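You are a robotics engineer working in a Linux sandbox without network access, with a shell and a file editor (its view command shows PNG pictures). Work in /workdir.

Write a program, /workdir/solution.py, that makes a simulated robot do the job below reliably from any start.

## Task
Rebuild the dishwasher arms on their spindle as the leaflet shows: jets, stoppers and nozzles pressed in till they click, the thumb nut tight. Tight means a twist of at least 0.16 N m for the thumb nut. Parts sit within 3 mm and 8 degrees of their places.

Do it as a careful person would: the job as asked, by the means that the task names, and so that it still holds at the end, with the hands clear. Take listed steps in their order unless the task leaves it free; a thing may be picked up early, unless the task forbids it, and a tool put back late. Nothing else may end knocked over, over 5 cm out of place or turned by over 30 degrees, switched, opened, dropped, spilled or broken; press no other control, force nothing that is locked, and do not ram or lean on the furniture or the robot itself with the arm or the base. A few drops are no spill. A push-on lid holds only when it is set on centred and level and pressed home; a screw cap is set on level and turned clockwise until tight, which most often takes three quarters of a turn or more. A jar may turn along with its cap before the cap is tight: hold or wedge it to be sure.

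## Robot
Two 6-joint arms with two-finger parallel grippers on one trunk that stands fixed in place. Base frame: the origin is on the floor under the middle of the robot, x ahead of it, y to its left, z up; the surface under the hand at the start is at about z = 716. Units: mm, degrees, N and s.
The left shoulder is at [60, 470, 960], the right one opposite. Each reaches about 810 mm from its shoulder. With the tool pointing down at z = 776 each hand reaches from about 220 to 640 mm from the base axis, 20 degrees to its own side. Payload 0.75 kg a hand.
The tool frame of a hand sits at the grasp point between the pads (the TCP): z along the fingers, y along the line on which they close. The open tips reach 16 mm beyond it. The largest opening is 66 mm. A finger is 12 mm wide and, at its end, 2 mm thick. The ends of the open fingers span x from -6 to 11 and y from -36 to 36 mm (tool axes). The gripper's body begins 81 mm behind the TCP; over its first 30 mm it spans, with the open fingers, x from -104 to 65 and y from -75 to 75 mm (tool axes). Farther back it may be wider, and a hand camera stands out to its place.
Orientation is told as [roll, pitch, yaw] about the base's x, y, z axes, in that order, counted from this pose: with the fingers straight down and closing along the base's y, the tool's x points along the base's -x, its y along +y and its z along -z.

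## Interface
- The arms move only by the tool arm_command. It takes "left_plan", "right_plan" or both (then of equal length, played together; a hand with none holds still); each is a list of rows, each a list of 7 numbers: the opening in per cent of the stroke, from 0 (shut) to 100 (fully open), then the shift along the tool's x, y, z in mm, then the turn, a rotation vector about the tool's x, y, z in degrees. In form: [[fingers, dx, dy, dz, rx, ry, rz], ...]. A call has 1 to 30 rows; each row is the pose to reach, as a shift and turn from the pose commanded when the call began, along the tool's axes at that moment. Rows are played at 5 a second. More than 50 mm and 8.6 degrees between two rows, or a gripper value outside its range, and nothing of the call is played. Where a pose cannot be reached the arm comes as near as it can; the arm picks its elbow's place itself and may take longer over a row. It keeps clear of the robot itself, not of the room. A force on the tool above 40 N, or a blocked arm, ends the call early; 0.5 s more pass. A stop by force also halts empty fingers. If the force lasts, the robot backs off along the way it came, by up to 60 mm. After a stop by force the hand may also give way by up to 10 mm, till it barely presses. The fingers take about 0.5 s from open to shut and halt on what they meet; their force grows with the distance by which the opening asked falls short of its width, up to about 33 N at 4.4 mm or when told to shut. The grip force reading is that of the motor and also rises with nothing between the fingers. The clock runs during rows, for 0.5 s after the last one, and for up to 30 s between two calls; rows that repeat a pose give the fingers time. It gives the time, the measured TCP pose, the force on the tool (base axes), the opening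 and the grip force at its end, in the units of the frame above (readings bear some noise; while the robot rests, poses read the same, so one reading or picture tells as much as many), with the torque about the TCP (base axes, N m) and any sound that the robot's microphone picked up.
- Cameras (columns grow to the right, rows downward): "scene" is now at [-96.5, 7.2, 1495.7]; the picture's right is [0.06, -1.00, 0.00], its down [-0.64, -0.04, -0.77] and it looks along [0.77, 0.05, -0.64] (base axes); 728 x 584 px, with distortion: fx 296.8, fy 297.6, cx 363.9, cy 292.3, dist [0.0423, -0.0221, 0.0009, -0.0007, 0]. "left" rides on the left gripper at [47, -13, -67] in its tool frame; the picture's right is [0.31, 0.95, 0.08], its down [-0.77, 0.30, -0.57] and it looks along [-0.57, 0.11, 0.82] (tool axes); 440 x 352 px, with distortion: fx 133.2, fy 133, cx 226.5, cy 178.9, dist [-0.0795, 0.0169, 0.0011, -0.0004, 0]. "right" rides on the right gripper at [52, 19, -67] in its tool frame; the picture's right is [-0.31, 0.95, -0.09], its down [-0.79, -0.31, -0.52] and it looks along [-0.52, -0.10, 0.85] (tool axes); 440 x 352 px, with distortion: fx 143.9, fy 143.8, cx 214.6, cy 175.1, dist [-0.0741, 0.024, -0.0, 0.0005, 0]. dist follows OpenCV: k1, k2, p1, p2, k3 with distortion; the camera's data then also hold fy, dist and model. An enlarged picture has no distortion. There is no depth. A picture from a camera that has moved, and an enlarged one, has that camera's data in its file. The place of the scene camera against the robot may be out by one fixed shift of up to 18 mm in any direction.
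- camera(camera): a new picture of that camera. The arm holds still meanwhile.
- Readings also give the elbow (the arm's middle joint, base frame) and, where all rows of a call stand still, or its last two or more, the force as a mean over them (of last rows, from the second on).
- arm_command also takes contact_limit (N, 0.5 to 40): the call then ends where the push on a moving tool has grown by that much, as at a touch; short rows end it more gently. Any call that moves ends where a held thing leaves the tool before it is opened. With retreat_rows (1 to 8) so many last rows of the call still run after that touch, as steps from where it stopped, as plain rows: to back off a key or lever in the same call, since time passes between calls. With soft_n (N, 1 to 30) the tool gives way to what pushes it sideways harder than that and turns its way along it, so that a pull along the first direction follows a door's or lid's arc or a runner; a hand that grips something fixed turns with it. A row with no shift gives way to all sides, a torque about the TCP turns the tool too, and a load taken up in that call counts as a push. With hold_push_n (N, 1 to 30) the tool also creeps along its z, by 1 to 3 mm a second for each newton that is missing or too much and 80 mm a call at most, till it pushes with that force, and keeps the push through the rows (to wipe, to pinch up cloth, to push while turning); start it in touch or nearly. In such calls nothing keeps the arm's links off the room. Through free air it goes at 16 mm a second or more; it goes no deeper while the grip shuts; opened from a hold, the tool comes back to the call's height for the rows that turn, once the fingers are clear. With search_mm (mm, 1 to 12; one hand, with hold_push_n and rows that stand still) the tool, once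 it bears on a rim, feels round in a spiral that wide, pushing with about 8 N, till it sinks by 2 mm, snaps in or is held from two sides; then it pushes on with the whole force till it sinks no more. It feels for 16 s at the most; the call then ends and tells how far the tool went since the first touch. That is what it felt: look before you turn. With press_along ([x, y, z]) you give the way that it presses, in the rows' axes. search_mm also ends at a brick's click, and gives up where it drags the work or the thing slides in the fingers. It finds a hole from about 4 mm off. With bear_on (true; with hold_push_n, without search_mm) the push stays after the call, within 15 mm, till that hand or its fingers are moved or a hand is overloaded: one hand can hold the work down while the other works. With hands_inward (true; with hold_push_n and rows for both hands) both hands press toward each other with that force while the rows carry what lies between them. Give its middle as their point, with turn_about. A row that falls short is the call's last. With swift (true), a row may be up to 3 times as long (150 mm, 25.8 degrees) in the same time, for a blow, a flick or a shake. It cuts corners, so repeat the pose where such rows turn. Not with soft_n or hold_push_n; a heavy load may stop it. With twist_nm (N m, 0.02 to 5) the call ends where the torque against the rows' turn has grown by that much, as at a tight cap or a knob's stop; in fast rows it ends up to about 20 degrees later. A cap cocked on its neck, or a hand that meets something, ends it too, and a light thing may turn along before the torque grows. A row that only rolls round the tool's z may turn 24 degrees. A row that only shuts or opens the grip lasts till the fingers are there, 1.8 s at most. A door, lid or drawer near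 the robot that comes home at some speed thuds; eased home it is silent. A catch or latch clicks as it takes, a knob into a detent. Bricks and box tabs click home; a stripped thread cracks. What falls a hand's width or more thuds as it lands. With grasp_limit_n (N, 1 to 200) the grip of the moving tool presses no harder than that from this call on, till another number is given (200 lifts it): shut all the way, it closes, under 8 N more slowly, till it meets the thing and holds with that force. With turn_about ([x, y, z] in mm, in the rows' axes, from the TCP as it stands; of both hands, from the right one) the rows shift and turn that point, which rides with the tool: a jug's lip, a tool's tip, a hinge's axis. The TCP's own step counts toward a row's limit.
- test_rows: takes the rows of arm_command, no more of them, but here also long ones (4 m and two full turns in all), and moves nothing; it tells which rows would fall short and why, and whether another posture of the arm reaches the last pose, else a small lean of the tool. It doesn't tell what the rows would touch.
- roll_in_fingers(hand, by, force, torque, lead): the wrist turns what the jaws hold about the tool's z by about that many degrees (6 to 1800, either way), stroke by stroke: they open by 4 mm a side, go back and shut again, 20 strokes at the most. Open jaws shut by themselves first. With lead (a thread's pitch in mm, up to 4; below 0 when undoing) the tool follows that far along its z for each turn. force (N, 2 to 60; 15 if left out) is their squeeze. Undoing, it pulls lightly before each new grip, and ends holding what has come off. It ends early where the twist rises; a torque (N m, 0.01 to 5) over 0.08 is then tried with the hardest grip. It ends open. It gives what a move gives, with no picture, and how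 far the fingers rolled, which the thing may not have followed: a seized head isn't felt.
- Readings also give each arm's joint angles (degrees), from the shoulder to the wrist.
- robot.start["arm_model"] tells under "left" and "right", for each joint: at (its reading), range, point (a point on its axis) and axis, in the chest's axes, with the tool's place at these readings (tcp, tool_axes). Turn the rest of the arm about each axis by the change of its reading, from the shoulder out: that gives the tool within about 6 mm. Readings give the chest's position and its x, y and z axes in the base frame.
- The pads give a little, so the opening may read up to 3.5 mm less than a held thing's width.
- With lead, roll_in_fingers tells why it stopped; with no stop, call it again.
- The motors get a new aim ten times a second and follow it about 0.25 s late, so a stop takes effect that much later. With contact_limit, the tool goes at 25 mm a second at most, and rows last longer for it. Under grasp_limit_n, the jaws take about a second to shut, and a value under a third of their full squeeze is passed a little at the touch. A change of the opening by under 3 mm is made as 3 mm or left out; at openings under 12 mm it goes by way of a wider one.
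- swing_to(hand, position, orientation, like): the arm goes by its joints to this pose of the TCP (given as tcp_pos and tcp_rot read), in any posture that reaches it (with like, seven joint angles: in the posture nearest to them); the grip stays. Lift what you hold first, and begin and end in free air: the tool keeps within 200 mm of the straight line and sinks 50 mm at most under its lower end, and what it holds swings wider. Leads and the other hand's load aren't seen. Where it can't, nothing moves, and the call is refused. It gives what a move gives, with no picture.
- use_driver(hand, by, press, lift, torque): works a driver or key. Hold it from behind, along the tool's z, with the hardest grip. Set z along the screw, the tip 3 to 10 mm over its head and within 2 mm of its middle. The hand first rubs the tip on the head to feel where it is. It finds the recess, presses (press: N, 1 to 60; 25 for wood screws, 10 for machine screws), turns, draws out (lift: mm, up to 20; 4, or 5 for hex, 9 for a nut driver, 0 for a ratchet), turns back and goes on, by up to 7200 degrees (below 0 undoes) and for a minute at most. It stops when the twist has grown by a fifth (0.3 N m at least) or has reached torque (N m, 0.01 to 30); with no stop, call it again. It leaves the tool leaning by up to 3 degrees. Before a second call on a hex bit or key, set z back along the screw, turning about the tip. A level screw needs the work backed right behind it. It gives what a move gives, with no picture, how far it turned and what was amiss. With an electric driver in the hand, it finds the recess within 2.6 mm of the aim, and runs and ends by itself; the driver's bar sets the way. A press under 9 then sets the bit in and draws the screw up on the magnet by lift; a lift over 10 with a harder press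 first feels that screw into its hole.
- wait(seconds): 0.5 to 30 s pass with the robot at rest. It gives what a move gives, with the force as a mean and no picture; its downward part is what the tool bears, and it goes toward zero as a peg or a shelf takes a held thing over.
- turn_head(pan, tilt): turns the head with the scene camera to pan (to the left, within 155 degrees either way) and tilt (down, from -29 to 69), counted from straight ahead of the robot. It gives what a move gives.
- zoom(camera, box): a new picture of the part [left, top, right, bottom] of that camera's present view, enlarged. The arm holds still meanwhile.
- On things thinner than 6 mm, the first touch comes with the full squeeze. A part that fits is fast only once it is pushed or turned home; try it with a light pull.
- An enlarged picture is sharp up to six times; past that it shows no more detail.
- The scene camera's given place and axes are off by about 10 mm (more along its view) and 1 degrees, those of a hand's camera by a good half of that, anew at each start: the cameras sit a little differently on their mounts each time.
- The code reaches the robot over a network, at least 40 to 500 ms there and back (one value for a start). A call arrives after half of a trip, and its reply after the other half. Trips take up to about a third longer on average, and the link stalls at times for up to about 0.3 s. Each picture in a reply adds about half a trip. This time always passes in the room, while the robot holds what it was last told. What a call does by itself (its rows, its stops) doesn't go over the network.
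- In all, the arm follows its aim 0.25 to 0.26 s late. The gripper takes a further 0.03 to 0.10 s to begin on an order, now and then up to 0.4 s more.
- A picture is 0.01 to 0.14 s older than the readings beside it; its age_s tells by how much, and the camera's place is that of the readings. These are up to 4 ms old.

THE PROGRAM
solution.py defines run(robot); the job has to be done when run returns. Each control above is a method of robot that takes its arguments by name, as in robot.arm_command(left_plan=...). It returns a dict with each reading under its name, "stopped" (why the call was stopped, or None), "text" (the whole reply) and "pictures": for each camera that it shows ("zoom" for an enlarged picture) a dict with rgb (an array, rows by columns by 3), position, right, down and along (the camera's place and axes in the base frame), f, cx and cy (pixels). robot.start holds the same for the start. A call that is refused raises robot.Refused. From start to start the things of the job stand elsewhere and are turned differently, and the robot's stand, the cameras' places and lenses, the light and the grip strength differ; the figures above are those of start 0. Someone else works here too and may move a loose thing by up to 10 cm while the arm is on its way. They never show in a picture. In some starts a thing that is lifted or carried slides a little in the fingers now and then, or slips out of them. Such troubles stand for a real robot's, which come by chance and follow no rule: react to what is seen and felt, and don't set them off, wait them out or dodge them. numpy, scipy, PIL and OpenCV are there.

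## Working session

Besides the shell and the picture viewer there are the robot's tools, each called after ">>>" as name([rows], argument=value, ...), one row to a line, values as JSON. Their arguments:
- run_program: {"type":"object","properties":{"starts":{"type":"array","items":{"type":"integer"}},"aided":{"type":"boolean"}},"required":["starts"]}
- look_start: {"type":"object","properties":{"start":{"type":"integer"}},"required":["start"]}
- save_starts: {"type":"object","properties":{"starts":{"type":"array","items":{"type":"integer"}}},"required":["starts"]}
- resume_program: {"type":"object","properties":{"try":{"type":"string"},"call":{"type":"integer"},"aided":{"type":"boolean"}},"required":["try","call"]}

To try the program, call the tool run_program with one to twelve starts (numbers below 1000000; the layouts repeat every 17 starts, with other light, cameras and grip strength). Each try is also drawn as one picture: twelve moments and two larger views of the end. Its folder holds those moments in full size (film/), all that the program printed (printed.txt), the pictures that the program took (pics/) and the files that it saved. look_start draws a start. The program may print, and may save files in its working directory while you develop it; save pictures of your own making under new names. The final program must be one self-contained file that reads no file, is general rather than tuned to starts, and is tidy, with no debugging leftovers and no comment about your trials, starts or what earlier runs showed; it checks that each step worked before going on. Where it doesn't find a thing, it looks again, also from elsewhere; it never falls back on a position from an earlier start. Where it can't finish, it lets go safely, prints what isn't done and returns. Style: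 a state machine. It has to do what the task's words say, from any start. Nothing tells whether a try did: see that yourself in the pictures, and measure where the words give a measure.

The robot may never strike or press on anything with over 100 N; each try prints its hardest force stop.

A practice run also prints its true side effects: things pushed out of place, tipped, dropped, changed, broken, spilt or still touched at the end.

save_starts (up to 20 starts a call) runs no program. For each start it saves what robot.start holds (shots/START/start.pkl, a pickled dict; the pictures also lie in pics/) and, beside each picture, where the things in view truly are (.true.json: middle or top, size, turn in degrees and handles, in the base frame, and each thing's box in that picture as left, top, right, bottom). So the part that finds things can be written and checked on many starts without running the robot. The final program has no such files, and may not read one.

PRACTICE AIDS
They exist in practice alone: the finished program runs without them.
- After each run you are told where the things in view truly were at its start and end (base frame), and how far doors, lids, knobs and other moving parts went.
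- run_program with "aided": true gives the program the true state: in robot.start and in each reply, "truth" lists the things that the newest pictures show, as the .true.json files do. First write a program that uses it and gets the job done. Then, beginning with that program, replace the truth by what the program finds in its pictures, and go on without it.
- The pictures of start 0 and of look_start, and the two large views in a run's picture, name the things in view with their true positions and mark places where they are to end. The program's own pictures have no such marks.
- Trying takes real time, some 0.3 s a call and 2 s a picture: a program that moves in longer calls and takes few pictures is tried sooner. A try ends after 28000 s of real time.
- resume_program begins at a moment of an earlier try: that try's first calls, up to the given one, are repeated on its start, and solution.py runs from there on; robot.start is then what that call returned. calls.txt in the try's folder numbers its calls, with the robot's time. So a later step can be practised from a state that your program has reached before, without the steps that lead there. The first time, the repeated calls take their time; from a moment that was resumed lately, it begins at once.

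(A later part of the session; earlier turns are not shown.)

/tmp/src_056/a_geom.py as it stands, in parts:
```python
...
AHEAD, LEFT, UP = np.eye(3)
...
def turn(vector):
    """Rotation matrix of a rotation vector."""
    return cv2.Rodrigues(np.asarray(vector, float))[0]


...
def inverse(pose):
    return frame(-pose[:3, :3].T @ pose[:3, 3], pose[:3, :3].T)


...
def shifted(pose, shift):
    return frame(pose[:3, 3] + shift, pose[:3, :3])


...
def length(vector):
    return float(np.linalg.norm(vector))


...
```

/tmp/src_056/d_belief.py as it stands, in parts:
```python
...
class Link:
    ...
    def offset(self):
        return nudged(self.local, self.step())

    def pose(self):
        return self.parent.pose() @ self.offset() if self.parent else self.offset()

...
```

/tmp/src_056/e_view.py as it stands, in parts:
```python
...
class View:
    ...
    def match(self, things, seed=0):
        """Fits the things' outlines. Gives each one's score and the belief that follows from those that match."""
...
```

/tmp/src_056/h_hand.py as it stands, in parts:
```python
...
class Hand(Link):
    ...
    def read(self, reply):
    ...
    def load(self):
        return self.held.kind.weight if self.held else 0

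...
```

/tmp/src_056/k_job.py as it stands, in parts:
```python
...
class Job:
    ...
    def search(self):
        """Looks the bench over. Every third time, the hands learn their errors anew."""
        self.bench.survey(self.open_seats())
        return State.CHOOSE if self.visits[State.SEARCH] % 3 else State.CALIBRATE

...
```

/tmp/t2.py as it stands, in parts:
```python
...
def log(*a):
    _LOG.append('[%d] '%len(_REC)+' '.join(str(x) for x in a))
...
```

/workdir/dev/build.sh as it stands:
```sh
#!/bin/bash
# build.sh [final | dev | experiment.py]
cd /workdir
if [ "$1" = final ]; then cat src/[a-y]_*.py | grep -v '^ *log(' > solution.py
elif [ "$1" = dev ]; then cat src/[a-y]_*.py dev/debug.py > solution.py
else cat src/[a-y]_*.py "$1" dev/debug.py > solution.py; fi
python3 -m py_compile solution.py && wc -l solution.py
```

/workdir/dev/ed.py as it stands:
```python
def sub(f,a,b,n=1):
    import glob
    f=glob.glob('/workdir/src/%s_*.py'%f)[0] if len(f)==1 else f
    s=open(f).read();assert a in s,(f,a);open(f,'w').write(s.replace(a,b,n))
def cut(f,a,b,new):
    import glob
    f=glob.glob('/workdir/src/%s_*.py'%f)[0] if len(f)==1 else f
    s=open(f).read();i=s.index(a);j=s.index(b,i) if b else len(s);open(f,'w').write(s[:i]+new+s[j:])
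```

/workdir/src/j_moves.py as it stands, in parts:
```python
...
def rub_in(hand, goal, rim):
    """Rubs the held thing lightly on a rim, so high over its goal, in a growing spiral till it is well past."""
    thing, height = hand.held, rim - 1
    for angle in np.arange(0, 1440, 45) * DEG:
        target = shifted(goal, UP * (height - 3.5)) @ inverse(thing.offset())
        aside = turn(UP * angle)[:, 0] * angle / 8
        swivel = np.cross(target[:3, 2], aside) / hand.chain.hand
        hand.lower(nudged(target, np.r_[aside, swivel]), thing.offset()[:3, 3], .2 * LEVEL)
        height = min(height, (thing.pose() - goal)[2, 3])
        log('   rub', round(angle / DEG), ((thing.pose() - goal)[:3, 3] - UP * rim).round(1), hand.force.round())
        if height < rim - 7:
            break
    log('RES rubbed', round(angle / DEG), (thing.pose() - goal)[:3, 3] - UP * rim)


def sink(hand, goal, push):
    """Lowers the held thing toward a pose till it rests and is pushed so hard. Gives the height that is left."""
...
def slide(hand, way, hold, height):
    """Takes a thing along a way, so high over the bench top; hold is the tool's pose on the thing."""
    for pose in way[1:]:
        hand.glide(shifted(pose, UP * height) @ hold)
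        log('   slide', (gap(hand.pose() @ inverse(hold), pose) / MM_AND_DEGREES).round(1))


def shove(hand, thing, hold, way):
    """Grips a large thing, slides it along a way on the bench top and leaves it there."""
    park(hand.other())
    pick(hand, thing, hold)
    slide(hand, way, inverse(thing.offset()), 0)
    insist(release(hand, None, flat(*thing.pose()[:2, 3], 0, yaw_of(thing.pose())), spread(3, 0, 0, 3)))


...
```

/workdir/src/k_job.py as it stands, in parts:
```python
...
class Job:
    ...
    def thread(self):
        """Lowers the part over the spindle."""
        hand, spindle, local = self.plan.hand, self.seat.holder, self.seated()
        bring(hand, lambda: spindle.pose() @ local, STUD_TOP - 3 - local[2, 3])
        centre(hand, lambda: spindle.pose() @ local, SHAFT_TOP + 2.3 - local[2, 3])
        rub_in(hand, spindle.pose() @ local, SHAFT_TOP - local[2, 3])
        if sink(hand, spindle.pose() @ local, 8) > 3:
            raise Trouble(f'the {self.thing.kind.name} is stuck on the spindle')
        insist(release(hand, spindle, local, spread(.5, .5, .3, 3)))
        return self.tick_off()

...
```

>>> run_program(starts=[107,108,22,35,48,36,24,31], aided=true)

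```text
start 107: the program ran to its end; ended at 802 s after 572 calls; force stops 0; side effects: none; picture: runs/057_start107/film.png
truly, at the start (base frame, mm): thrust washer middle [601.0, 76.0, 725.0], turned -73.0 degrees; wash arm middle [614.0, -158.0, 735.0], turned -86.0 degrees; spacer bush middle [580.0, -470.0, 730.0], turned -95.0 degrees; rinse arm middle [550.0, -150.0, 732.0], turned -83.0 degrees; wash jet middle [294.0, -455.0, 739.0], turned 38.0 degrees; wash jet middle [382.0, -438.0, 739.0], turned -3.0 degrees; wash jet middle [338.0, -447.0, 739.0], turned -111.0 degrees; wash jet middle [391.0, -481.0, 739.0], turned 2.0 degrees; wash jet middle [348.0, 39.0, 740.0], turned 108.0 degrees; wash jet middle [370.0, 76.0, 739.0], turned 134.0 degrees; clean-out stopper middle [448.0, 31.0, 739.0], turned -2.0 degrees; clean-out stopper middle [425.0, -7.0, 739.0], turned 12.0 degrees; rinse nozzle middle [346.0, -490.0, 739.0], turned 42.0 degrees; rinse nozzle middle [386.0, 16.0, 739.0], turned 109.0 degrees; rinse nozzle middle [409.0, 53.0, 739.0], turned -161.0 degrees; rinse nozzle middle [302.0, -499.0, 739.0], turned -103.0 degrees
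truly, at the end (base frame, mm): thrust washer middle [466.0, -155.0, 760.0], turned -158.0 degrees; wash arm middle [466.0, -155.0, 776.0], turned -94.0 degrees; spacer bush middle [466.0, -156.0, 797.0], turned -71.0 degrees; rinse arm middle [466.0, -156.0, 815.0], turned -92.0 degrees; wash jet middle [294.0, -455.0, 739.0], turned 38.0 degrees; wash jet middle [382.0, -438.0, 739.0], turned -3.0 degrees; wash jet middle [338.0, -447.0, 739.0], turned -111.0 degrees; wash jet middle [391.0, -481.0, 739.0], turned 2.0 degrees; wash jet middle [348.0, 39.0, 740.0], turned 108.0 degrees; wash jet middle [370.0, 76.0, 739.0], turned 134.0 degrees; clean-out stopper middle [448.0, 31.0, 739.0], turned -2.0 degrees; clean-out stopper middle [425.0, -7.0, 739.0], turned 12.0 degrees; rinse nozzle middle [346.0, -490.0, 739.0], turned 42.0 degrees; rinse nozzle middle [386.0, 16.0, 739.0], turned 109.0 degrees; rinse nozzle middle [409.0, 53.0, 739.0], turned -161.0 degrees; rinse nozzle middle [302.0, -499.0, 739.0], turned -103.0 degrees
The spray arms are rebuilt.

start 108: the program ran to its end; ended at 507 s after 403 calls; force stops 0; side effects: none; picture: runs/057_start108/film.png
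truly, at the start (base frame, mm): thrust washer middle [578.0, 67.0, 719.0], turned -78.0 degrees; wash arm middle [558.0, -159.0, 729.0], turned -97.0 degrees; spacer bush middle [576.0, 162.0, 724.0], turned -103.0 degrees; rinse arm middle [622.0, -164.0, 726.0], turned -92.0 degrees; wash jet middle [456.0, -482.0, 733.0], turned -44.0 degrees; wash jet middle [441.0, 67.0, 733.0], turned 58.0 degrees; wash jet middle [395.0, -467.0, 733.0], turned -11.0 degrees; wash jet middle [423.0, 107.0, 733.0], turned 128.0 degrees; wash jet middle [506.0, 143.0, 733.0], turned -11.0 degrees; wash jet middle [523.0, 103.0, 733.0], turned 15.0 degrees; clean-out stopper middle [473.0, -421.0, 733.0], turned -99.0 degrees; clean-out stopper middle [495.0, -459.0, 733.0], turned -68.0 degrees; rinse nozzle middle [434.0, -444.0, 733.0], turned 64.0 degrees; rinse nozzle middle [418.0, -505.0, 733.0], turned -24.0 degrees; rinse nozzle middle [482.0, 85.0, 733.0], turned -4.0 degrees; rinse nozzle middle [464.0, 125.0, 733.0], turned 57.0 degrees
truly, at the end (base frame, mm): thrust washer middle [461.0, -158.0, 754.0], turned 179.0 degrees; wash arm middle [461.0, -158.0, 770.0], turned -91.0 degrees; spacer bush middle [461.0, -158.0, 791.0], turned -147.0 degrees; rinse arm middle [461.0, -158.0, 809.0], turned -93.0 degrees; wash jet middle [456.0, -482.0, 733.0], turned -44.0 degrees; wash jet middle [441.0, 67.0, 733.0], turned 58.0 degrees; wash jet middle [395.0, -467.0, 733.0], turned -11.0 degrees; wash jet middle [423.0, 107.0, 733.0], turned 128.0 degrees; wash jet middle [506.0, 143.0, 733.0], turned -11.0 degrees; wash jet middle [523.0, 103.0, 733.0], turned 15.0 degrees; clean-out stopper middle [473.0, -421.0, 733.0], turned -99.0 degrees; clean-out stopper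 middle [495.0, -459.0, 733.0], turned -68.0 degrees; rinse nozzle middle [434.0, -444.0, 733.0], turned 64.0 degrees; rinse nozzle middle [418.0, -505.0, 733.0], turned -24.0 degrees; rinse nozzle middle [482.0, 85.0, 733.0], turned -4.0 degrees; rinse nozzle middle [464.0, 125.0, 733.0], turned 57.0 degrees
The spray arms are rebuilt.

start 22: the program ran to its end; ended at 435 s after 396 calls; force stops 0; side effects: none; picture: runs/057_start22/film.png
truly, at the start (base frame, mm): thrust washer middle [601.0, 76.0, 725.0], turned -73.0 degrees; wash arm middle [614.0, -158.0, 735.0], turned -86.0 degrees; spacer bush middle [580.0, -470.0, 730.0], turned -95.0 degrees; rinse arm middle [550.0, -150.0, 732.0], turned -83.0 degrees; wash jet middle [294.0, -455.0, 739.0], turned 38.0 degrees; wash jet middle [382.0, -438.0, 739.0], turned -3.0 degrees; wash jet middle [338.0, -447.0, 739.0], turned -111.0 degrees; wash jet middle [391.0, -481.0, 739.0], turned 2.0 degrees; wash jet middle [348.0, 38.0, 740.0], turned 108.0 degrees; wash jet middle [370.0, 76.0, 739.0], turned 134.0 degrees; clean-out stopper middle [448.0, 30.0, 739.0], turned -2.0 degrees; clean-out stopper middle [425.0, -7.0, 739.0], turned 12.0 degrees; rinse nozzle middle [346.0, -490.0, 739.0], turned 42.0 degrees; rinse nozzle middle [386.0, 16.0, 739.0], turned 109.0 degrees; rinse nozzle middle [409.0, 53.0, 739.0], turned -161.0 degrees; rinse nozzle middle [302.0, -499.0, 739.0], turned -103.0 degrees
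truly, at the end (base frame, mm): thrust washer middle [466.0, -156.0, 760.0], turned -179.0 degrees; wash arm middle [466.0, -155.0, 776.0], turned -94.0 degrees; spacer bush middle [466.0, -155.0, 797.0], turned -77.0 degrees; rinse arm middle [466.0, -155.0, 815.0], turned -89.0 degrees; wash jet middle [294.0, -455.0, 739.0], turned 38.0 degrees; wash jet middle [382.0, -438.0, 739.0], turned -3.0 degrees; wash jet middle [338.0, -447.0, 739.0], turned -111.0 degrees; wash jet middle [391.0, -481.0, 739.0], turned 2.0 degrees; wash jet middle [348.0, 38.0, 740.0], turned 108.0 degrees; wash jet middle [370.0, 76.0, 739.0], turned 134.0 degrees; clean-out stopper middle [448.0, 30.0, 739.0], turned -2.0 degrees; clean-out stopper middle [425.0, -7.0, 739.0], turned 12.0 degrees; rinse nozzle middle [346.0, -490.0, 739.0], turned 42.0 degrees; rinse nozzle middle [386.0, 16.0, 739.0], turned 109.0 degrees; rinse nozzle middle [409.0, 53.0, 739.0], turned -161.0 degrees; rinse nozzle middle [302.0, -499.0, 739.0], turned -103.0 degrees
The spray arms are rebuilt.

start 35: the program ran to its end; ended at 441 s after 416 calls; force stops 1, the hardest at 45 N; side effects: none; picture: runs/057_start35/film.png
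truly, at the start (base frame, mm): thrust washer middle [511.0, 231.0, 723.0], turned -70.0 degrees; wash arm middle [538.0, -88.0, 733.0], turned -73.0 degrees; spacer bush middle [569.0, 195.0, 728.0], turned -101.0 degrees; rinse arm middle [612.0, -88.0, 730.0], turned -84.0 degrees; wash jet middle [317.0, 130.0, 737.0], turned -48.0 degrees; wash jet middle [336.0, -385.0, 737.0], turned 130.0 degrees; wash jet middle [346.0, 164.0, 737.0], turned -126.0 degrees; wash jet middle [352.0, -426.0, 737.0], turned -171.0 degrees; wash jet middle [375.0, 198.0, 737.0], turned 43.0 degrees; wash jet middle [409.0, 170.0, 737.0], turned -74.0 degrees; clean-out stopper middle [419.0, -352.0, 737.0], turned -22.0 degrees; clean-out stopper middle [435.0, -392.0, 737.0], turned 76.0 degrees; rinse nozzle middle [351.0, 101.0, 737.0], turned 58.0 degrees; rinse nozzle middle [380.0, 136.0, 737.0], turned 24.0 degrees; rinse nozzle middle [377.0, -368.0, 737.0], turned -78.0 degrees; rinse nozzle middle [394.0, -409.0, 737.0], turned -51.0 degrees
truly, at the end (base frame, mm): thrust washer middle [468.0, -94.0, 758.0], turned -166.0 degrees; wash arm middle [468.0, -94.0, 774.0], turned -85.0 degrees; spacer bush middle [468.0, -94.0, 795.0], turned -179.0 degrees; rinse arm middle [468.0, -95.0, 813.0], turned -86.0 degrees; wash jet middle [317.0, 130.0, 737.0], turned -48.0 degrees; wash jet middle [336.0, -385.0, 737.0], turned 130.0 degrees; wash jet middle [346.0, 164.0, 737.0], turned -126.0 degrees; wash jet middle [352.0, -426.0, 737.0], turned -171.0 degrees; wash jet middle [375.0, 198.0, 737.0], turned 43.0 degrees; wash jet middle [409.0, 170.0, 737.0], turned -74.0 degrees; clean-out stopper middle [419.0, -352.0, 737.0], turned -22.0 degrees; clean-out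 stopper middle [435.0, -392.0, 737.0], turned 76.0 degrees; rinse nozzle middle [351.0, 101.0, 737.0], turned 58.0 degrees; rinse nozzle middle [380.0, 136.0, 737.0], turned 24.0 degrees; rinse nozzle middle [377.0, -368.0, 737.0], turned -78.0 degrees; rinse nozzle middle [394.0, -409.0, 737.0], turned -51.0 degrees
The spray arms are rebuilt.

start 48: the program ran to its end; ended at 510 s after 418 calls; force stops 0; side effects: none; picture: runs/057_start48/film.png
truly, at the start (base frame, mm): thrust washer middle [536.0, 107.0, 726.0], turned -110.0 degrees; wash arm middle [522.0, -167.0, 736.0], turned -82.0 degrees; spacer bush middle [611.0, 28.0, 731.0], turned -58.0 degrees; rinse arm middle [626.0, -193.0, 733.0], turned -85.0 degrees; wash jet middle [352.0, 55.0, 740.0], turned -125.0 degrees; wash jet middle [384.0, 24.0, 740.0], turned -124.0 degrees; wash jet middle [415.0, 119.0, 740.0], turned 44.0 degrees; wash jet middle [406.0, -454.0, 740.0], turned 102.0 degrees; wash jet middle [411.0, -411.0, 740.0], turned 7.0 degrees; wash jet middle [446.0, 88.0, 740.0], turned 21.0 degrees; clean-out stopper middle [456.0, -416.0, 740.0], turned 27.0 degrees; clean-out stopper middle [451.0, -460.0, 740.0], turned -59.0 degrees; rinse nozzle middle [367.0, -405.0, 740.0], turned -150.0 degrees; rinse nozzle middle [361.0, -449.0, 740.0], turned 0.0 degrees; rinse nozzle middle [384.0, 87.0, 740.0], turned 31.0 degrees; rinse nozzle middle [415.0, 56.0, 740.0], turned 71.0 degrees
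truly, at the end (base frame, mm): thrust washer middle [453.0, -164.0, 761.0], turned 160.0 degrees; wash arm middle [453.0, -164.0, 777.0], turned 85.0 degrees; spacer bush middle [453.0, -164.0, 798.0], turned -149.0 degrees; rinse arm middle [454.0, -164.0, 816.0], turned -94.0 degrees; wash jet middle [352.0, 55.0, 740.0], turned -125.0 degrees; wash jet middle [384.0, 24.0, 740.0], turned -124.0 degrees; wash jet middle [415.0, 119.0, 740.0], turned 44.0 degrees; wash jet middle [406.0, -454.0, 740.0], turned 102.0 degrees; wash jet middle [411.0, -411.0, 740.0], turned 7.0 degrees; wash jet middle [446.0, 88.0, 740.0], turned 21.0 degrees; clean-out stopper middle [456.0, -416.0, 740.0], turned 27.0 degrees; clean-out stopper middle [451.0, -460.0, 740.0], turned -59.0 degrees; rinse nozzle middle [367.0, -405.0, 740.0], turned -150.0 degrees; rinse nozzle middle [361.0, -449.0, 740.0], turned 0.0 degrees; rinse nozzle middle [384.0, 87.0, 740.0], turned 31.0 degrees; rinse nozzle middle [415.0, 56.0, 740.0], turned 71.0 degrees
The spray arms are rebuilt.

start 36: the program ran to its end; ended at 630 s after 464 calls; force stops 1, the hardest at 40 N; side effects: none; picture: runs/057_start36/film.png
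truly, at the start (base frame, mm): thrust washer middle [486.0, 51.0, 723.0], turned -82.0 degrees; wash arm middle [608.0, -208.0, 733.0], turned -92.0 degrees; spacer bush middle [647.0, 81.0, 728.0], turned -67.0 degrees; rinse arm middle [545.0, -173.0, 730.0], turned -96.0 degrees; wash jet middle [344.0, 121.0, 737.0], turned 115.0 degrees; wash jet middle [361.0, 81.0, 737.0], turned -139.0 degrees; wash jet middle [386.0, 139.0, 737.0], turned -62.0 degrees; wash jet middle [403.0, 98.0, 737.0], turned 23.0 degrees; wash jet middle [427.0, 156.0, 737.0], turned 4.0 degrees; wash jet middle [363.0, -438.0, 737.0], turned -83.0 degrees; clean-out stopper middle [393.0, -404.0, 737.0], turned -67.0 degrees; clean-out stopper middle [426.0, -433.0, 737.0], turned -170.0 degrees; rinse nozzle middle [444.0, 115.0, 737.0], turned -142.0 degrees; rinse nozzle middle [367.0, -501.0, 737.0], turned -173.0 degrees; rinse nozzle middle [334.0, -472.0, 737.0], turned 155.0 degrees; rinse nozzle middle [396.0, -467.0, 737.0], turned 88.0 degrees
truly, at the end (base frame, mm): thrust washer middle [465.0, -179.0, 758.0], turned 172.0 degrees; wash arm middle [464.0, -179.0, 774.0], turned -96.0 degrees; spacer bush middle [465.0, -179.0, 795.0], turned 129.0 degrees; rinse arm middle [464.0, -178.0, 813.0], turned 86.0 degrees; wash jet middle [344.0, 121.0, 737.0], turned 115.0 degrees; wash jet middle [361.0, 81.0, 737.0], turned -139.0 degrees; wash jet middle [386.0, 139.0, 737.0], turned -62.0 degrees; wash jet middle [403.0, 98.0, 737.0], turned 23.0 degrees; wash jet middle [427.0, 156.0, 737.0], turned 4.0 degrees; wash jet middle [363.0, -438.0, 737.0], turned -83.0 degrees; clean-out stopper middle [393.0, -404.0, 737.0], turned -67.0 degrees; clean-out stopper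 middle [426.0, -433.0, 737.0], turned -170.0 degrees; rinse nozzle middle [444.0, 115.0, 737.0], turned -142.0 degrees; rinse nozzle middle [367.0, -501.0, 737.0], turned -173.0 degrees; rinse nozzle middle [334.0, -472.0, 737.0], turned 155.0 degrees; rinse nozzle middle [396.0, -467.0, 737.0], turned 88.0 degrees
The spray arms are rebuilt.

start 24: the program ran to its end; ended at 542 s after 411 calls; force stops 0; side effects: none; picture: runs/057_start24/film.png
truly, at the start (base frame, mm): thrust washer middle [584.0, 70.0, 722.0], turned -121.0 degrees; wash arm middle [558.0, -155.0, 732.0], turned -99.0 degrees; spacer bush middle [546.0, -498.0, 727.0], turned -104.0 degrees; rinse arm middle [616.0, -195.0, 729.0], turned -101.0 degrees; wash jet middle [476.0, -460.0, 736.0], turned 2.0 degrees; wash jet middle [508.0, -429.0, 736.0], turned -130.0 degrees; wash jet middle [384.0, 132.0, 736.0], turned -61.0 degrees; wash jet middle [476.0, -397.0, 736.0], turned -72.0 degrees; wash jet middle [413.0, -396.0, 736.0], turned -67.0 degrees; wash jet middle [418.0, 79.0, 736.0], turned -62.0 degrees; clean-out stopper middle [330.0, 100.0, 736.0], turned -150.0 degrees; clean-out stopper middle [341.0, 143.0, 736.0], turned -82.0 degrees; rinse nozzle middle [444.0, -365.0, 736.0], turned 8.0 degrees; rinse nozzle middle [428.0, 122.0, 736.0], turned 123.0 degrees; rinse nozzle middle [374.0, 89.0, 736.0], turned 118.0 degrees; rinse nozzle middle [445.0, -428.0, 736.0], turned 102.0 degrees
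truly, at the end (base frame, mm): thrust washer middle [467.0, -168.0, 757.0], turned 155.0 degrees; wash arm middle [467.0, -168.0, 773.0], turned -94.0 degrees; spacer bush middle [467.0, -168.0, 794.0], turned -69.0 degrees; rinse arm middle [468.0, -168.0, 812.0], turned -94.0 degrees; wash jet middle [476.0, -460.0, 736.0], turned 2.0 degrees; wash jet middle [508.0, -429.0, 736.0], turned -130.0 degrees; wash jet middle [384.0, 132.0, 736.0], turned -61.0 degrees; wash jet middle [476.0, -397.0, 736.0], turned -72.0 degrees; wash jet middle [413.0, -396.0, 736.0], turned -67.0 degrees; wash jet middle [418.0, 79.0, 736.0], turned -62.0 degrees; clean-out stopper middle [330.0, 100.0, 736.0], turned -150.0 degrees; clean-out stopper middle [341.0, 143.0, 736.0], turned -82.0 degrees; rinse nozzle middle [444.0, -365.0, 736.0], turned 8.0 degrees; rinse nozzle middle [428.0, 122.0, 736.0], turned 123.0 degrees; rinse nozzle middle [374.0, 89.0, 736.0], turned 118.0 degrees; rinse nozzle middle [445.0, -428.0, 736.0], turned 102.0 degrees
The spray arms are rebuilt.

start 31: the program ran to its end; ended at 565 s after 425 calls; force stops 0; side effects: none; picture: runs/057_start31/film.png
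truly, at the start (base frame, mm): thrust washer middle [536.0, 107.0, 726.0], turned -110.0 degrees; wash arm middle [522.0, -167.0, 736.0], turned -82.0 degrees; spacer bush middle [611.0, 28.0, 731.0], turned -58.0 degrees; rinse arm middle [626.0, -193.0, 733.0], turned -85.0 degrees; wash jet middle [352.0, 55.0, 740.0], turned -125.0 degrees; wash jet middle [384.0, 24.0, 740.0], turned -124.0 degrees; wash jet middle [415.0, 119.0, 740.0], turned 44.0 degrees; wash jet middle [406.0, -454.0, 740.0], turned 102.0 degrees; wash jet middle [411.0, -411.0, 740.0], turned 7.0 degrees; wash jet middle [446.0, 88.0, 740.0], turned 21.0 degrees; clean-out stopper middle [456.0, -416.0, 740.0], turned 27.0 degrees; clean-out stopper middle [451.0, -460.0, 740.0], turned -59.0 degrees; rinse nozzle middle [367.0, -405.0, 740.0], turned -150.0 degrees; rinse nozzle middle [361.0, -449.0, 740.0], turned 0.0 degrees; rinse nozzle middle [384.0, 87.0, 740.0], turned 31.0 degrees; rinse nozzle middle [415.0, 56.0, 740.0], turned 71.0 degrees
truly, at the end (base frame, mm): thrust washer middle [453.0, -164.0, 761.0], turned 153.0 degrees; wash arm middle [453.0, -164.0, 777.0], turned 85.0 degrees; spacer bush middle [453.0, -164.0, 798.0], turned -168.0 degrees; rinse arm middle [454.0, -164.0, 816.0], turned -95.0 degrees; wash jet middle [352.0, 55.0, 740.0], turned -125.0 degrees; wash jet middle [384.0, 24.0, 740.0], turned -124.0 degrees; wash jet middle [415.0, 119.0, 740.0], turned 44.0 degrees; wash jet middle [406.0, -454.0, 740.0], turned 102.0 degrees; wash jet middle [411.0, -411.0, 740.0], turned 7.0 degrees; wash jet middle [446.0, 88.0, 740.0], turned 21.0 degrees; clean-out stopper middle [456.0, -416.0, 740.0], turned 27.0 degrees; clean-out stopper middle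 [451.0, -460.0, 740.0], turned -59.0 degrees; rinse nozzle middle [367.0, -405.0, 740.0], turned -150.0 degrees; rinse nozzle middle [361.0, -449.0, 740.0], turned 0.0 degrees; rinse nozzle middle [384.0, 87.0, 740.0], turned 31.0 degrees; rinse nozzle middle [415.0, 56.0, 740.0], turned 71.0 degrees
The spray arms are rebuilt.
```

```bash
cd /workdir && for r in runs/057*; do echo ${r#*start} rub $(grep 'RES rubbed' $r/log.txt | awk '{print $1 $4}') $(grep TROUBLE $r/log.txt | cut -c1-60); done; cat > dev/rub.py <<'E'
import pickle,re,sys,numpy as np
run,a,b=sys.argv[1],int(sys.argv[2]),int(sys.argv[3]);name=sys.argv[4]
st,rec=pickle.load(open(f'/workdir/runs/{run}/rec.pkl','rb'))
for l in open(f'/workdir/runs/{run}/log.txt').read().split('\n'):
    m=re.match(r'\[(\d+)\] +(sink|rub|held|TROUBLE|PLAN)(.*)',l)
    if m and a<=int(m[1])<=b and (m[2]!='rub' or int(m[3].split()[0])%135==0):
        k=int(m[1]); t=[t for t in rec[k-1][2].get('truth',[]) if t['name'].startswith(name)]
        print(k,m[2],re.sub(r' +',' ',m[3])[:48],t and (t[0]['centre'][2],t[0]['tilt']))
E
```

```text
107 rub [142]990 [367]45 [471]180 [558]720 [180] TROUBLE the right arm stopped in row 4 (right hand): t [213] TROUBLE the right arm stopped in row 5 (right hand): t [216] TROUBLE the right arm stopped in row 1 (right hand): t [249] TROUBLE the right arm stopped in row 5 (right hand): t [252] TROUBLE the right arm stopped in row 1 (right hand): t
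108 rub [131]90 [201]45 [315]405 [389]45
22 rub [126]90 [217]45 [299]45 [380]405 [242] TROUBLE the spacer bush is not where it should be
24 rub [135]45 [204]180 [312]1395 [397]135
31 rub [119]45 [184]45 [312]1395 [410]45 [350] TROUBLE the right arm stopped in row 10 (right hand):
35 rub [122]45 [195]45 [300]45 [401]45 [163] TROUBLE the right arm stopped in row 8 (right hand): t
36 rub [118]45 [186]45 [302]720 [439]630 [158] TROUBLE the right arm stopped in row 8 (right hand): t [325] TROUBLE the rinse arm is not where it should be [451] TROUBLE the rinse arm is not where it should be
48 rub [130]45 [185]90 [223]45 [335]90 [404]270 [193] TROUBLE the wash arm is stuck on the spindle
```

```bash
cd /workdir; python3 dev/rub.py 057_start24 275 318 spacer; echo; python3 dev/rub.py 057_start31 275 318 spacer; echo; python3 dev/rub.py 057_start48 180 194 'wash arm'; echo; python3 dev/rub.py 057_start36 420 452 'rinse arm'; echo;  python3 dev/rub.py 057_start107 116 146 'thrust'
```

```text
281 rub  0 [ 0.2 -0.2 1. ] [6. 4. 4.] (832.0, 3)
284 rub  135 [-0.1 0.5 0.9] [-2. -2. 4.] (832.0, 3)
287 rub  270 [-0.8 0.2 -0.4] [2. 0. 5.] (831.0, 2)
290 rub  405 [ 0.7 -0.4 -0.2] [-5. -4. 4.] (831.0, 3)
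293 rub  540 [-1.2 0.3 -0.6] [-10. -7. 2.] (831.0, 2)
296 rub  675 [-0.2 -2.4 -0.9] [-6. -5. 5.] (831.0, 3)
299 rub  810 [ 1. 1.2 -0.5] [-7. -6. 4.] (831.0, 3)
302 rub  945 [-0.9 -0.5 -0.6] [-1. -1. 2.] (831.0, 2)
305 rub  1080 [ 1.9 0.3 -0.4] [-2. 0. 3.] (831.0, 3)
308 rub  1215 [-1.2 1.3 -0.6] [-10. -8. 1.] (831.0, 2)
311 rub  1350 [-1.3 -2.3 -0.7] [-7. -5. 4.] (831.0, 2)
313 sink  35 [ 0.8 -0.9 37.5] 0.3 [-0.9 0.1 -0.1] (831.0, 3)
314 sink  32 [ 1.1 0.4 35.9] 1.9 [-0.4 -0.1 -0.1] (829.0, 3)
315 sink  29 [ 1. 0.5 34.6] 1.6 [-0.3 -0.1 -0.1] (828.0, 3)
316 sink  26 [ 0.4 0.4 32.4] 2.9 [-0.3 0.1 -0.2] (826.0, 3)
317 sink  23 [ 0.5 0.7 29.8] 0.5 [-0.3 0.1 -0.2] (823.0, 3)
318 sink  19 [ 0.6 0.4 26.8] -0.5 [-0.2 -0.1 -0.1] (820.0, 3)

276 held  [ 1.23 -0.16 18.62] [-0.05 0.02 -1. ] (839.0, 2)
281 rub  0 [ 0.4 0.4 -2.4] [9. 5. 3.] (832.0, 3)
284 rub  135 [ 0.4 0.4 -2.5] [5. 2. 3.] (832.0, 3)
287 rub  270 [ 0.5 0.4 -3.6] [ 1. -0. 2.] (831.0, 4)
290 rub  405 [ 0.5 0.5 -3.6] [-4. -3. 2.] (831.0, 4)
293 rub  540 [-0.2 0.1 -5.3] [ 3. 2. -1.] (829.0, 3)
296 rub  675 [-0. -0.5 -5.1] [2. 2. 2.] (829.0, 3)
299 rub  810 [ 0.2 0.4 -5.3] [4. 2. 4.] (829.0, 4)
302 rub  945 [-0.4 -0.2 -4.8] [4. 2. 3.] (830.0, 3)
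305 rub  1080 [ 1.2 -0.1 -4.6] [ 0. -0. 3.] (830.0, 4)
308 rub  1215 [ 0.3 0.6 -5.9] [-1. -3. 1.] (829.0, 4)
311 rub  1350 [-0.1 -0.6 -5.4] [-5. -4. -4.] (829.0, 3)
313 sink  30 [-0. -0.5 32.6] -1.8 [-0.6 0.1 -0.1] (829.0, 3)
314 sink  27 [-0. -0.4 32.6] 1.4 [-0.5 0.2 -0. ] (829.0, 3)
315 sink  24 [ 0.8 0.5 32.8] 2.6 [-0.3 0. -0.1] (829.0, 4)
316 sink  21 [ 0.2 0.1 29.5] 2.2 [-0.3 0. -0.1] (826.0, 4)
317 sink  18 [ 0.4 0.4 26.9] 0.3 [-0.3 0. -0.1] (824.0, 4)
318 sink  15 [ 0.4 0.4 24. ] 1.5 [ 0.4 0. -0.1] (821.0, 4)

180 held  [-4.59 0.64 27.89] [ 0.25 -0.04 -0.97] (841.0, 2)
183 rub  0 [-0.2 0.5 -5.3] [11. 9. -2.] (835.0, 2)
186 sink  53 [ 0.3 1.1 56. ] -3.2 [-0.5 0.8 0.2] (832.0, 2)
187 sink  50 [ 0.2 0.9 54.2] -4.3 [-0.3 0.7 0.2] (830.0, 2)
188 sink  47 [-0.2 0.6 50.7] -3.9 [-0.2 0.6 0.3] (827.0, 2)
189 sink  44 [ 0.4 0.9 50.3] 0.0 [-0.3 -0.1 -0.2] (827.0, 3)
190 sink  41 [ 0.2 1.1 47.7] -1.2 [-0.1 -0.1 -0.1] (824.0, 3)
191 sink  37 [ 0.2 1.2 46.3] 0.6 [ 0.1 -0.3 -0. ] (823.0, 3)
192 sink  32 [ 0.2 1.2 43.5] 3.4 [ 0.4 -0.3 0.1] (820.0, 3)
193 sink  26 [ 0.4 0.9 42.3] 9.0 [ 0.4 -0.5 0.3] (819.0, 3)
193 TROUBLE  the wash arm is stuck on the spindle (819.0, 3)

425 rub  0 [ 1. 0.9 -2.1] [-1. -0. 5.] (834.0, 1)
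428 rub  135 [ 1.1 0.9 -2.1] [3. 2. 5.] (834.0, 1)
431 rub  270 [ 1.2 0.8 -2.2] [8. 9. 7.] (834.0, 1)
434 rub  405 [ 0.7 -0.3 -4.7] [6. 4. 4.] (831.0, 1)
437 rub  540 [ 0.4 -0.7 -6.7] [-4. -5. 1.] (829.0, 1)
440 sink  12 [ 0.4 -0.9 14.8] -1.6 [-0.2 0.3 -0.1] (829.0, 1)
441 sink  9 [ 0.4 -1.2 12. ] -2.2 [-0.5 0.4 -0.2] (826.0, 0)
442 sink  6 [ 0.5 -0.2 9.3] 3.6 [-0.1 0.2 -0.3] (823.0, 1)
443 sink  3 [ 0.5 -0.1 7.5] 0.2 [-0. 0. -0.3] (822.0, 1)
444 sink  -1 [ 0.6 -0.1 2.9] 0.6 [ 0.1 0. -0.3] (817.0, 1)
445 sink  -4 [ 0.4 -0.1 -0.2] -1.2 [-0.1 0.1 -0.2] (814.0, 1)
446 sink  -7 [ 0.4 0.1 -0.9] 2.2 [-0.1 0.1 -0.1] (813.0, 1)
447 sink  -10 [ 0.7 -0. -1.2] 10.9 [-0.3 -0.1 0.3] (813.0, 1)
451 TROUBLE  the rinse arm is not where it should be (813.0, 0)

120 rub  0 [ 1.7 0.9 -2.7] [ 3. 2. 13.] (827.0, 11)
123 rub  135 [ 1.5 0.4 -5.3] [-9. -8. 11.] (825.0, 23)
126 rub  270 [ 1.5 0.4 -5.4] [-9. -8. 8.] (825.0, 22)
129 rub  405 [ 1.5 0.4 -5.4] [-16. -14. 6.] (825.0, 22)
132 rub  540 [ 1.4 0.3 -5.3] [-2. -4. 7.] (825.0, 22)
135 rub  675 [ 1.4 0.3 -5.3] [-8. -8. 4.] (825.0, 22)
138 rub  810 [ 1.3 0.3 -5.5] [14. 8. 10.] (824.0, 22)
141 rub  945 [ 0.6 0.1 -6. ] [-5. -5. 2.] (824.0, 16)
143 sink  59 [-0.8 -0.3 62.1] 0.6 [-0.3 0.6 -0. ] (822.0, 5)
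144 sink  56 [-1. -0.1 59.8] 3.0 [-0.3 0.7 -0.1] (820.0, 5)
145 sink  53 [-0.8 -0.1 55.2] 0.2 [ 0.1 0.3 -0.1] (815.0, 5)
146 sink  50 [-0.8 -0.1 52. ] -1.3 [-0. 0.4 -0.2] (812.0, 5)
```

```bash
cd /workdir && grep 'STATE\|PLAN\|TROUBLE' runs/057_start107/log.txt | awk -F'[][]' '$2>=150 && $2<=370' | sed 's/ real.*//; s/the right arm stopped in row . (right hand)://' | grep -v 'choose\|recover' | cut -c1-75 | tr '\n' '|'; echo; grep TROUBLE runs/057_start31/log.txt runs/057_start35/log.txt | cut -c70-140; dev/lg 057_start36 445 464 '] *arm_ [rl] [0-9]' | cut -c1-110
```

```text
[160] PLAN wash arm (0, 0, 41) 31.8 ('right', 40)|[160] PLAN draw 27.2 [  0. -90.]|[160] STATE draw_near 239.8|[180] TROUBLE  the held thing left the tool; the commanded pose is now the |[182] STATE free_hands 273.9|[187] STATE search 284.3|[194] PLAN wash arm (0, 0, 41) 31.7 ('right', 30)|[194] PLAN draw 28.7 [  0. -90.]|[194] STATE draw_near 284.3|[213] TROUBLE  the held thing left the tool; the commanded pose is now the |[215] STATE free_hands 332.1|[216] TROUBLE  the held thing left the tool; the commanded pose is now the |[218] STATE free_hands 336.2|[223] STATE search 347.0|[230] PLAN wash arm (0, 0, 41) 40.2 ('right', 30)|[230] PLAN draw 35.5 [  0. -90.]|[230] STATE draw_near 347.0|[249] TROUBLE  the held thing left the tool; the commanded pose is now the |[251] STATE free_hands 392.6|[252] TROUBLE  the held thing left the tool; the commanded pose is now the |[254] STATE free_hands 396.6|[259] STATE search 407.0|[266] STATE calibrate 407.0|[294] PLAN wash arm (0, 0, 41) 41.3 ('right', 30)|[294] PLAN draw 35.6 [-25.   43.3]|[294] STATE draw_near 485.6|[318] PLAN wash arm (0, 0, 41) 29.4 ('right', 30)|[318] STATE fetch 522.0|[338] STATE thread 552.3|
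0 (right hand): the held thing left the tool; the commanded pose is now
 (right hand): the force on the tool passed its limit at 45 N (the read
[445] sink -4 [0.4 -0.1 -0.2] -1.2 [-0.1 0.1 -0.2]
[446] sink -7 [0.4 0.1 -0.9] 2.2 [-0.1 0.1 -0.1]
[447] sink -10 [0.7 -0. -1.2] 10.9 [-0.3 -0.1 0.3]
[451] see spin:93 wash:96 rins:53 cam [-0.6 0.3 0.3 -0.1 -0.1 -0.]
[451] see rins:52 cam [0. 0. 0. 0. 0. 0.]
[451] RES lost rinse arm 0.53
[451] TROUBLE the rinse arm is not where it should be
[451] STATE recover 613.1 real 631
[452] wait r {'seconds': 0.5} -> [458.5 -176.6 846.6] F [-2 -2 -11] w 46.5 
[453] wait r {'seconds': 0.5} -> [458.5 -176.6 846.6] F [-2 -2 -9] w 46.5 
[453] STATE free_hands 616.6 real 633
[456] swin r {'position': [316.3 -463.03 1033.42] 'orientation': [2.99 -0.07 1.4]} -> [317.6 -464.1 1029.5] F 
[456] STATE search 623.7 real 637
[462] see wash:100 rins:100 rack:100 thum:96 jet:100 stop:100 stop:100 nozz:100 nozz:100 nozz:100 cam [0. -0.1
[462] see spin:77 wash:99 rins:100 rack:100 spac:100 jet:100 jet:100 cam [0. 0.3 0. 0. 0. -0.]
[462] see rack:100 jet:100 jet:100 jet:100 jet:100 jet:100 nozz:100 cam [-0. 0.1 -0.1 -0. -0. -0.]
[462] see spin:63 wash:97 rins:96 rack:100 spac:100 thum:98 stop:97 stop:100 nozz:100 nozz:100 cam [0.1 -0.5 0
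[462] see spin:75 wash:98 rins:93 rack:100 spac:100 cam [0. 0.1 0.1 0. 0. -0.]
[462] see rack:100 jet:100 jet:100 jet:96 jet:100 nozz:97 cam [-0. 0. -0.1 -0. -0. -0.]
[463] see spin:77 wash:98 rins:96 spac:100 cam [0. 0.1 0.1 0. 0. -0.]
[463] see spin:77 wash:98 rins:98 spac:100 cam [0. 0.1 0.1 0. 0. -0.]
[463] STATE choose 623.7 real 645
[463] STATE choose 623.7 real 645
[464] see spin:76 wash:98 rins:98 spac:100 cam [0. 0. 0.1 0. 0. -0.]
[464] see spin:76 wash:98 rins:98 spac:100 cam [0. 0. 0.1 0. 0. -0.]
[464] STATE finish 623.7 real 647
```

```bash
cd /workdir && python3 - <<'E'
import pickle,re,numpy as np
run='057_start107'
st,rec=pickle.load(open(f'/workdir/runs/{run}/rec.pkl','rb'))
L=open(f'/workdir/runs/{run}/log.txt').read().split('\n')
for a,b in ((174,184),(208,217),(308,318)):
  for k in range(a,b):
    n,kw,r=rec[k-1]
    if n=='zoom':continue
    t=[t for t in r.get('truth',[]) if t['name']=='wash arm']
    x=[re.sub(' +',' ',l.split(']',1)[1])[:50] for l in L if l.startswith(f'[{k}]') and re.search('final|slide|sink',l)]
    print(k,n[:4],kw.get('grasp_limit_n',''),np.round(r['right_tcp_pos']),r['right_gripper_width'],t and (t[0]['centre'],t[0]['yaw']),*x,'STOP' if r['stopped'] else '')
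  print()
E
grep -n "^def bar_grips" -A32 src/i_plan.py | cut -d- -f2-
```

```text
174 arm_  [ 614. -274.  756.] 44.3 ([614.0, -158.0, 735.0], -86.0)  final [-0.8 0.4 0.3] 
175 arm_  [ 613. -274.  750.] 44.3 ([614.0, -158.0, 735.0], -86.0)  final [-1.9 0.3 0.1] 
176 arm_ 6 [ 614. -274.  749.] 36.7 ([613.0, -158.0, 735.0], -87.0) 
177 arm_ 200 [ 614. -274.  749.] 36.0 ([613.0, -158.0, 735.0], -87.0) 
179 arm_  [ 620. -300.  756.] 34.9 ([617.0, -184.0, 739.0], -86.0)  slide [ 1.8 4.3 6.8 0.1 -0.3 0.5] 
180 arm_  [ 624. -326.  761.] 0.0 ([622.0, -192.0, 735.0], -85.0) STOP
181 wait  [ 624. -326.  761.] 0.0 ([622.0, -192.0, 735.0], -85.0) 
182 wait  [ 624. -326.  761.] 0.0 ([622.0, -192.0, 735.0], -85.0) 
183 arm_  [ 623. -326.  761.] 0.0 ([622.0, -192.0, 735.0], -85.0) 

208 arm_  [ 626. -309.  755.] 45.0 ([622.0, -192.0, 735.0], -85.0)  final [-0.8 -0.5 0. ] 
209 arm_  [ 625. -308.  749.] 45.0 ([622.0, -192.0, 735.0], -85.0)  final [-1.2 -0. -0. ] 
210 arm_ 6 [ 626. -308.  749.] 36.7 ([621.0, -192.0, 735.0], -85.0) 
211 arm_ 200 [ 626. -308.  749.] 36.0 ([621.0, -192.0, 735.0], -85.0) 
213 arm_  [ 634. -336.  761.] 0.0 ([632.0, -218.0, 735.0], -81.0) STOP
214 wait  [ 634. -336.  761.] 0.0 ([632.0, -218.0, 735.0], -81.0) 
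215 wait  [ 634. -336.  761.] 0.0 ([632.0, -218.0, 735.0], -81.0) 
216 arm_  [ 633. -336.  761.] 0.0 ([632.0, -218.0, 735.0], -81.0) STOP

308 arm_  [ 653. -357.  754.] 45.4 ([639.0, -242.0, 735.0], -79.0)  final [-0.7 -0.2 -0.3] 
309 arm_  [ 652. -357.  748.] 45.4 ([639.0, -242.0, 735.0], -79.0)  final [-1.5 -0.1 -1.1] 
310 arm_ 6 [ 653. -356.  747.] 37.1 ([638.0, -242.0, 735.0], -80.0) 
311 arm_ 200 [ 653. -356.  747.] 36.7 ([638.0, -242.0, 735.0], -80.0) 
313 arm_  [ 643. -338.  754.] 34.6 ([628.0, -224.0, 739.0], -80.0)  slide [ 2.5 -2. 7.3 0.1 -0.5 -0.2] 
314 arm_  [ 631. -317.  754.] 34.6 ([616.0, -202.0, 739.0], -80.0)  slide [ 4.4 -2.1 7.4 0.1 -0.5 -0.2] 
315 arm_  [ 631. -317.  754.] 34.6 ([616.0, -202.0, 739.0], -80.0) 
316 arm_  [ 630. -318.  754.] 46.4 ([613.0, -203.0, 735.0], -80.0) 
317 arm_  [ 629. -317.  784.] 46.4 ([613.0, -203.0, 735.0], -80.0) 

221:def bar_grips(kind, pose):
    """Grips on a spray arm away from its hub, also leaning across it. They do for sliding it."""
    end, _, top = kind.solids[0].high
    places, rolls, leans = mirrored(end - 12, end - 40, end - 70), range(-20, 21, 10), [0, *mirrored(20, 35)]
    for x, roll, bearing, lean in itertools.product(places, rolls, (0, np.pi), leans):
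        place = frame((x, -roll / 6, top - 5 + abs(roll) / 10), turn(AHEAD * roll * DEG))
        yield abs(x) / 50, [pose @ place @ pinching((0, 0, 0), bearing, lean * DEG)]


def drawing_near(hands, kind, start, goals, relief):
    """A plan that slides a spray arm to where its hub is easier to reach, with the cost of carrying it on to a goal."""
    best, choices, points = Plan(), list(bar_grips(kind, start)), thing_skin(kind) + UP
    for bearing, far in itertools.product(range(90, 271, 30), (50, 90)):
        spot = shifted(start, turn(UP * bearing * DEG)[:, 0] * far)
        if all(relief.crowding(pose, points) < 3 for pose in steps_along(start, spot)[1:]):
            plan = best_plan(hands, kind, start, choices, [spot], relief)
            if plan.cost < best.cost:
                farness = length(spot[:3, 3] - plan.hand.shoulder()) / 10
                cost = plan.cost + min(best_plan(hands, kind, spot, grips(kind, spot), goals, relief).cost, farness)
                best = min(best, plan._replace(cost=cost), key=lambda plan: plan.cost)
    return best


def steadying(helper, rack, pose, relief):
    """The cost of the best grip that keeps a rack down, the stopper that it is on, and the tool's pose on that.

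    The helper comes in flat, with its wrist bent upward, to leave room for the other gripper.
    """
    points, options = gripper_skin(STOPPER.width + SPARE_OPENING), [(np.inf, None, None)]
    anchors = [thing for thing in helper.bench.all_of(STOPPER) if thing.parent is rack]
    for anchor, skew, lean in itertools.product(anchors, (-15, 0, 15), (54, 60)):
        place = pose @ anchor.offset()
        grip = pinching(apply(place, UP * 19.5), heading(-anchor.local[0, 3] * pose[:3, 0]) + skew * DEG, lean * DEG)
```

```bash
cd /workdir && python3 - <<'E'
import glob,re,numpy as np
from collections import defaultdict
Z=defaultdict(list)
for f in sorted(glob.glob('runs/05[3457]*/log.txt')):
    s=k=None
    for l in open(f):
        m=re.search(r'STATE (\w+)',l)
        if m:s=m[1]
        m=re.search(r'PLAN (wash|rinse) arm',l)
        if m:k=m[1]
        m=re.search(r'slide \[(.*)\]',l)
        if m: Z[s+(k if s=='draw_near' else '')].append(float(m[1].split()[2]))
for s,z in Z.items(): print(s,len(z),np.percentile(z,[0,10,50,90,100]).round(1))
E
```

```text
shift_rack 397 [1.1 2.5 4.  6.5 8.1]
return_rack 400 [-0.4  0.4  2.6  4.   5.2]
draw_nearrinse 24 [2.8 3.3 5.6 8.2 8.7]
draw_nearwash 9 [5.3 5.4 7.2 7.4 7.5]
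```

```bash
cd /workdir/dev && python3 - <<'E'
from ed import *
sub('j','''        target = shifted(goal, UP * (height - 3.5)) @ inverse(thing.offset())
        aside = turn(UP * angle)[:, 0] * angle / 8
''','''        aside = turn(UP * angle)[:, 0] * angle / 8
        target = shifted(goal, UP * (height - 3.5 - length(aside))) @ inverse(thing.offset())
''')
sub('j','''    """Grips a large thing, slides it along a way on the bench top and leaves it there."""''',
'''    """Grips a large thing, slides it along a way with its weight on the bench top, and leaves it there."""''')
sub('j','''    slide(hand, way, inverse(thing.offset()), 0)''','''    slide(hand, way, inverse(thing.offset()), 1 - 1.5 * thing.kind.weight)''')
sub('k','''        if sink(hand, spindle.pose() @ local, 8) > 3:''','''        if all(sink(hand, spindle.pose() @ local, push) > 3 for push in (8, 15)):''')
E
cd .. && dev/build.sh dev
```

```text
2408 solution.py
```

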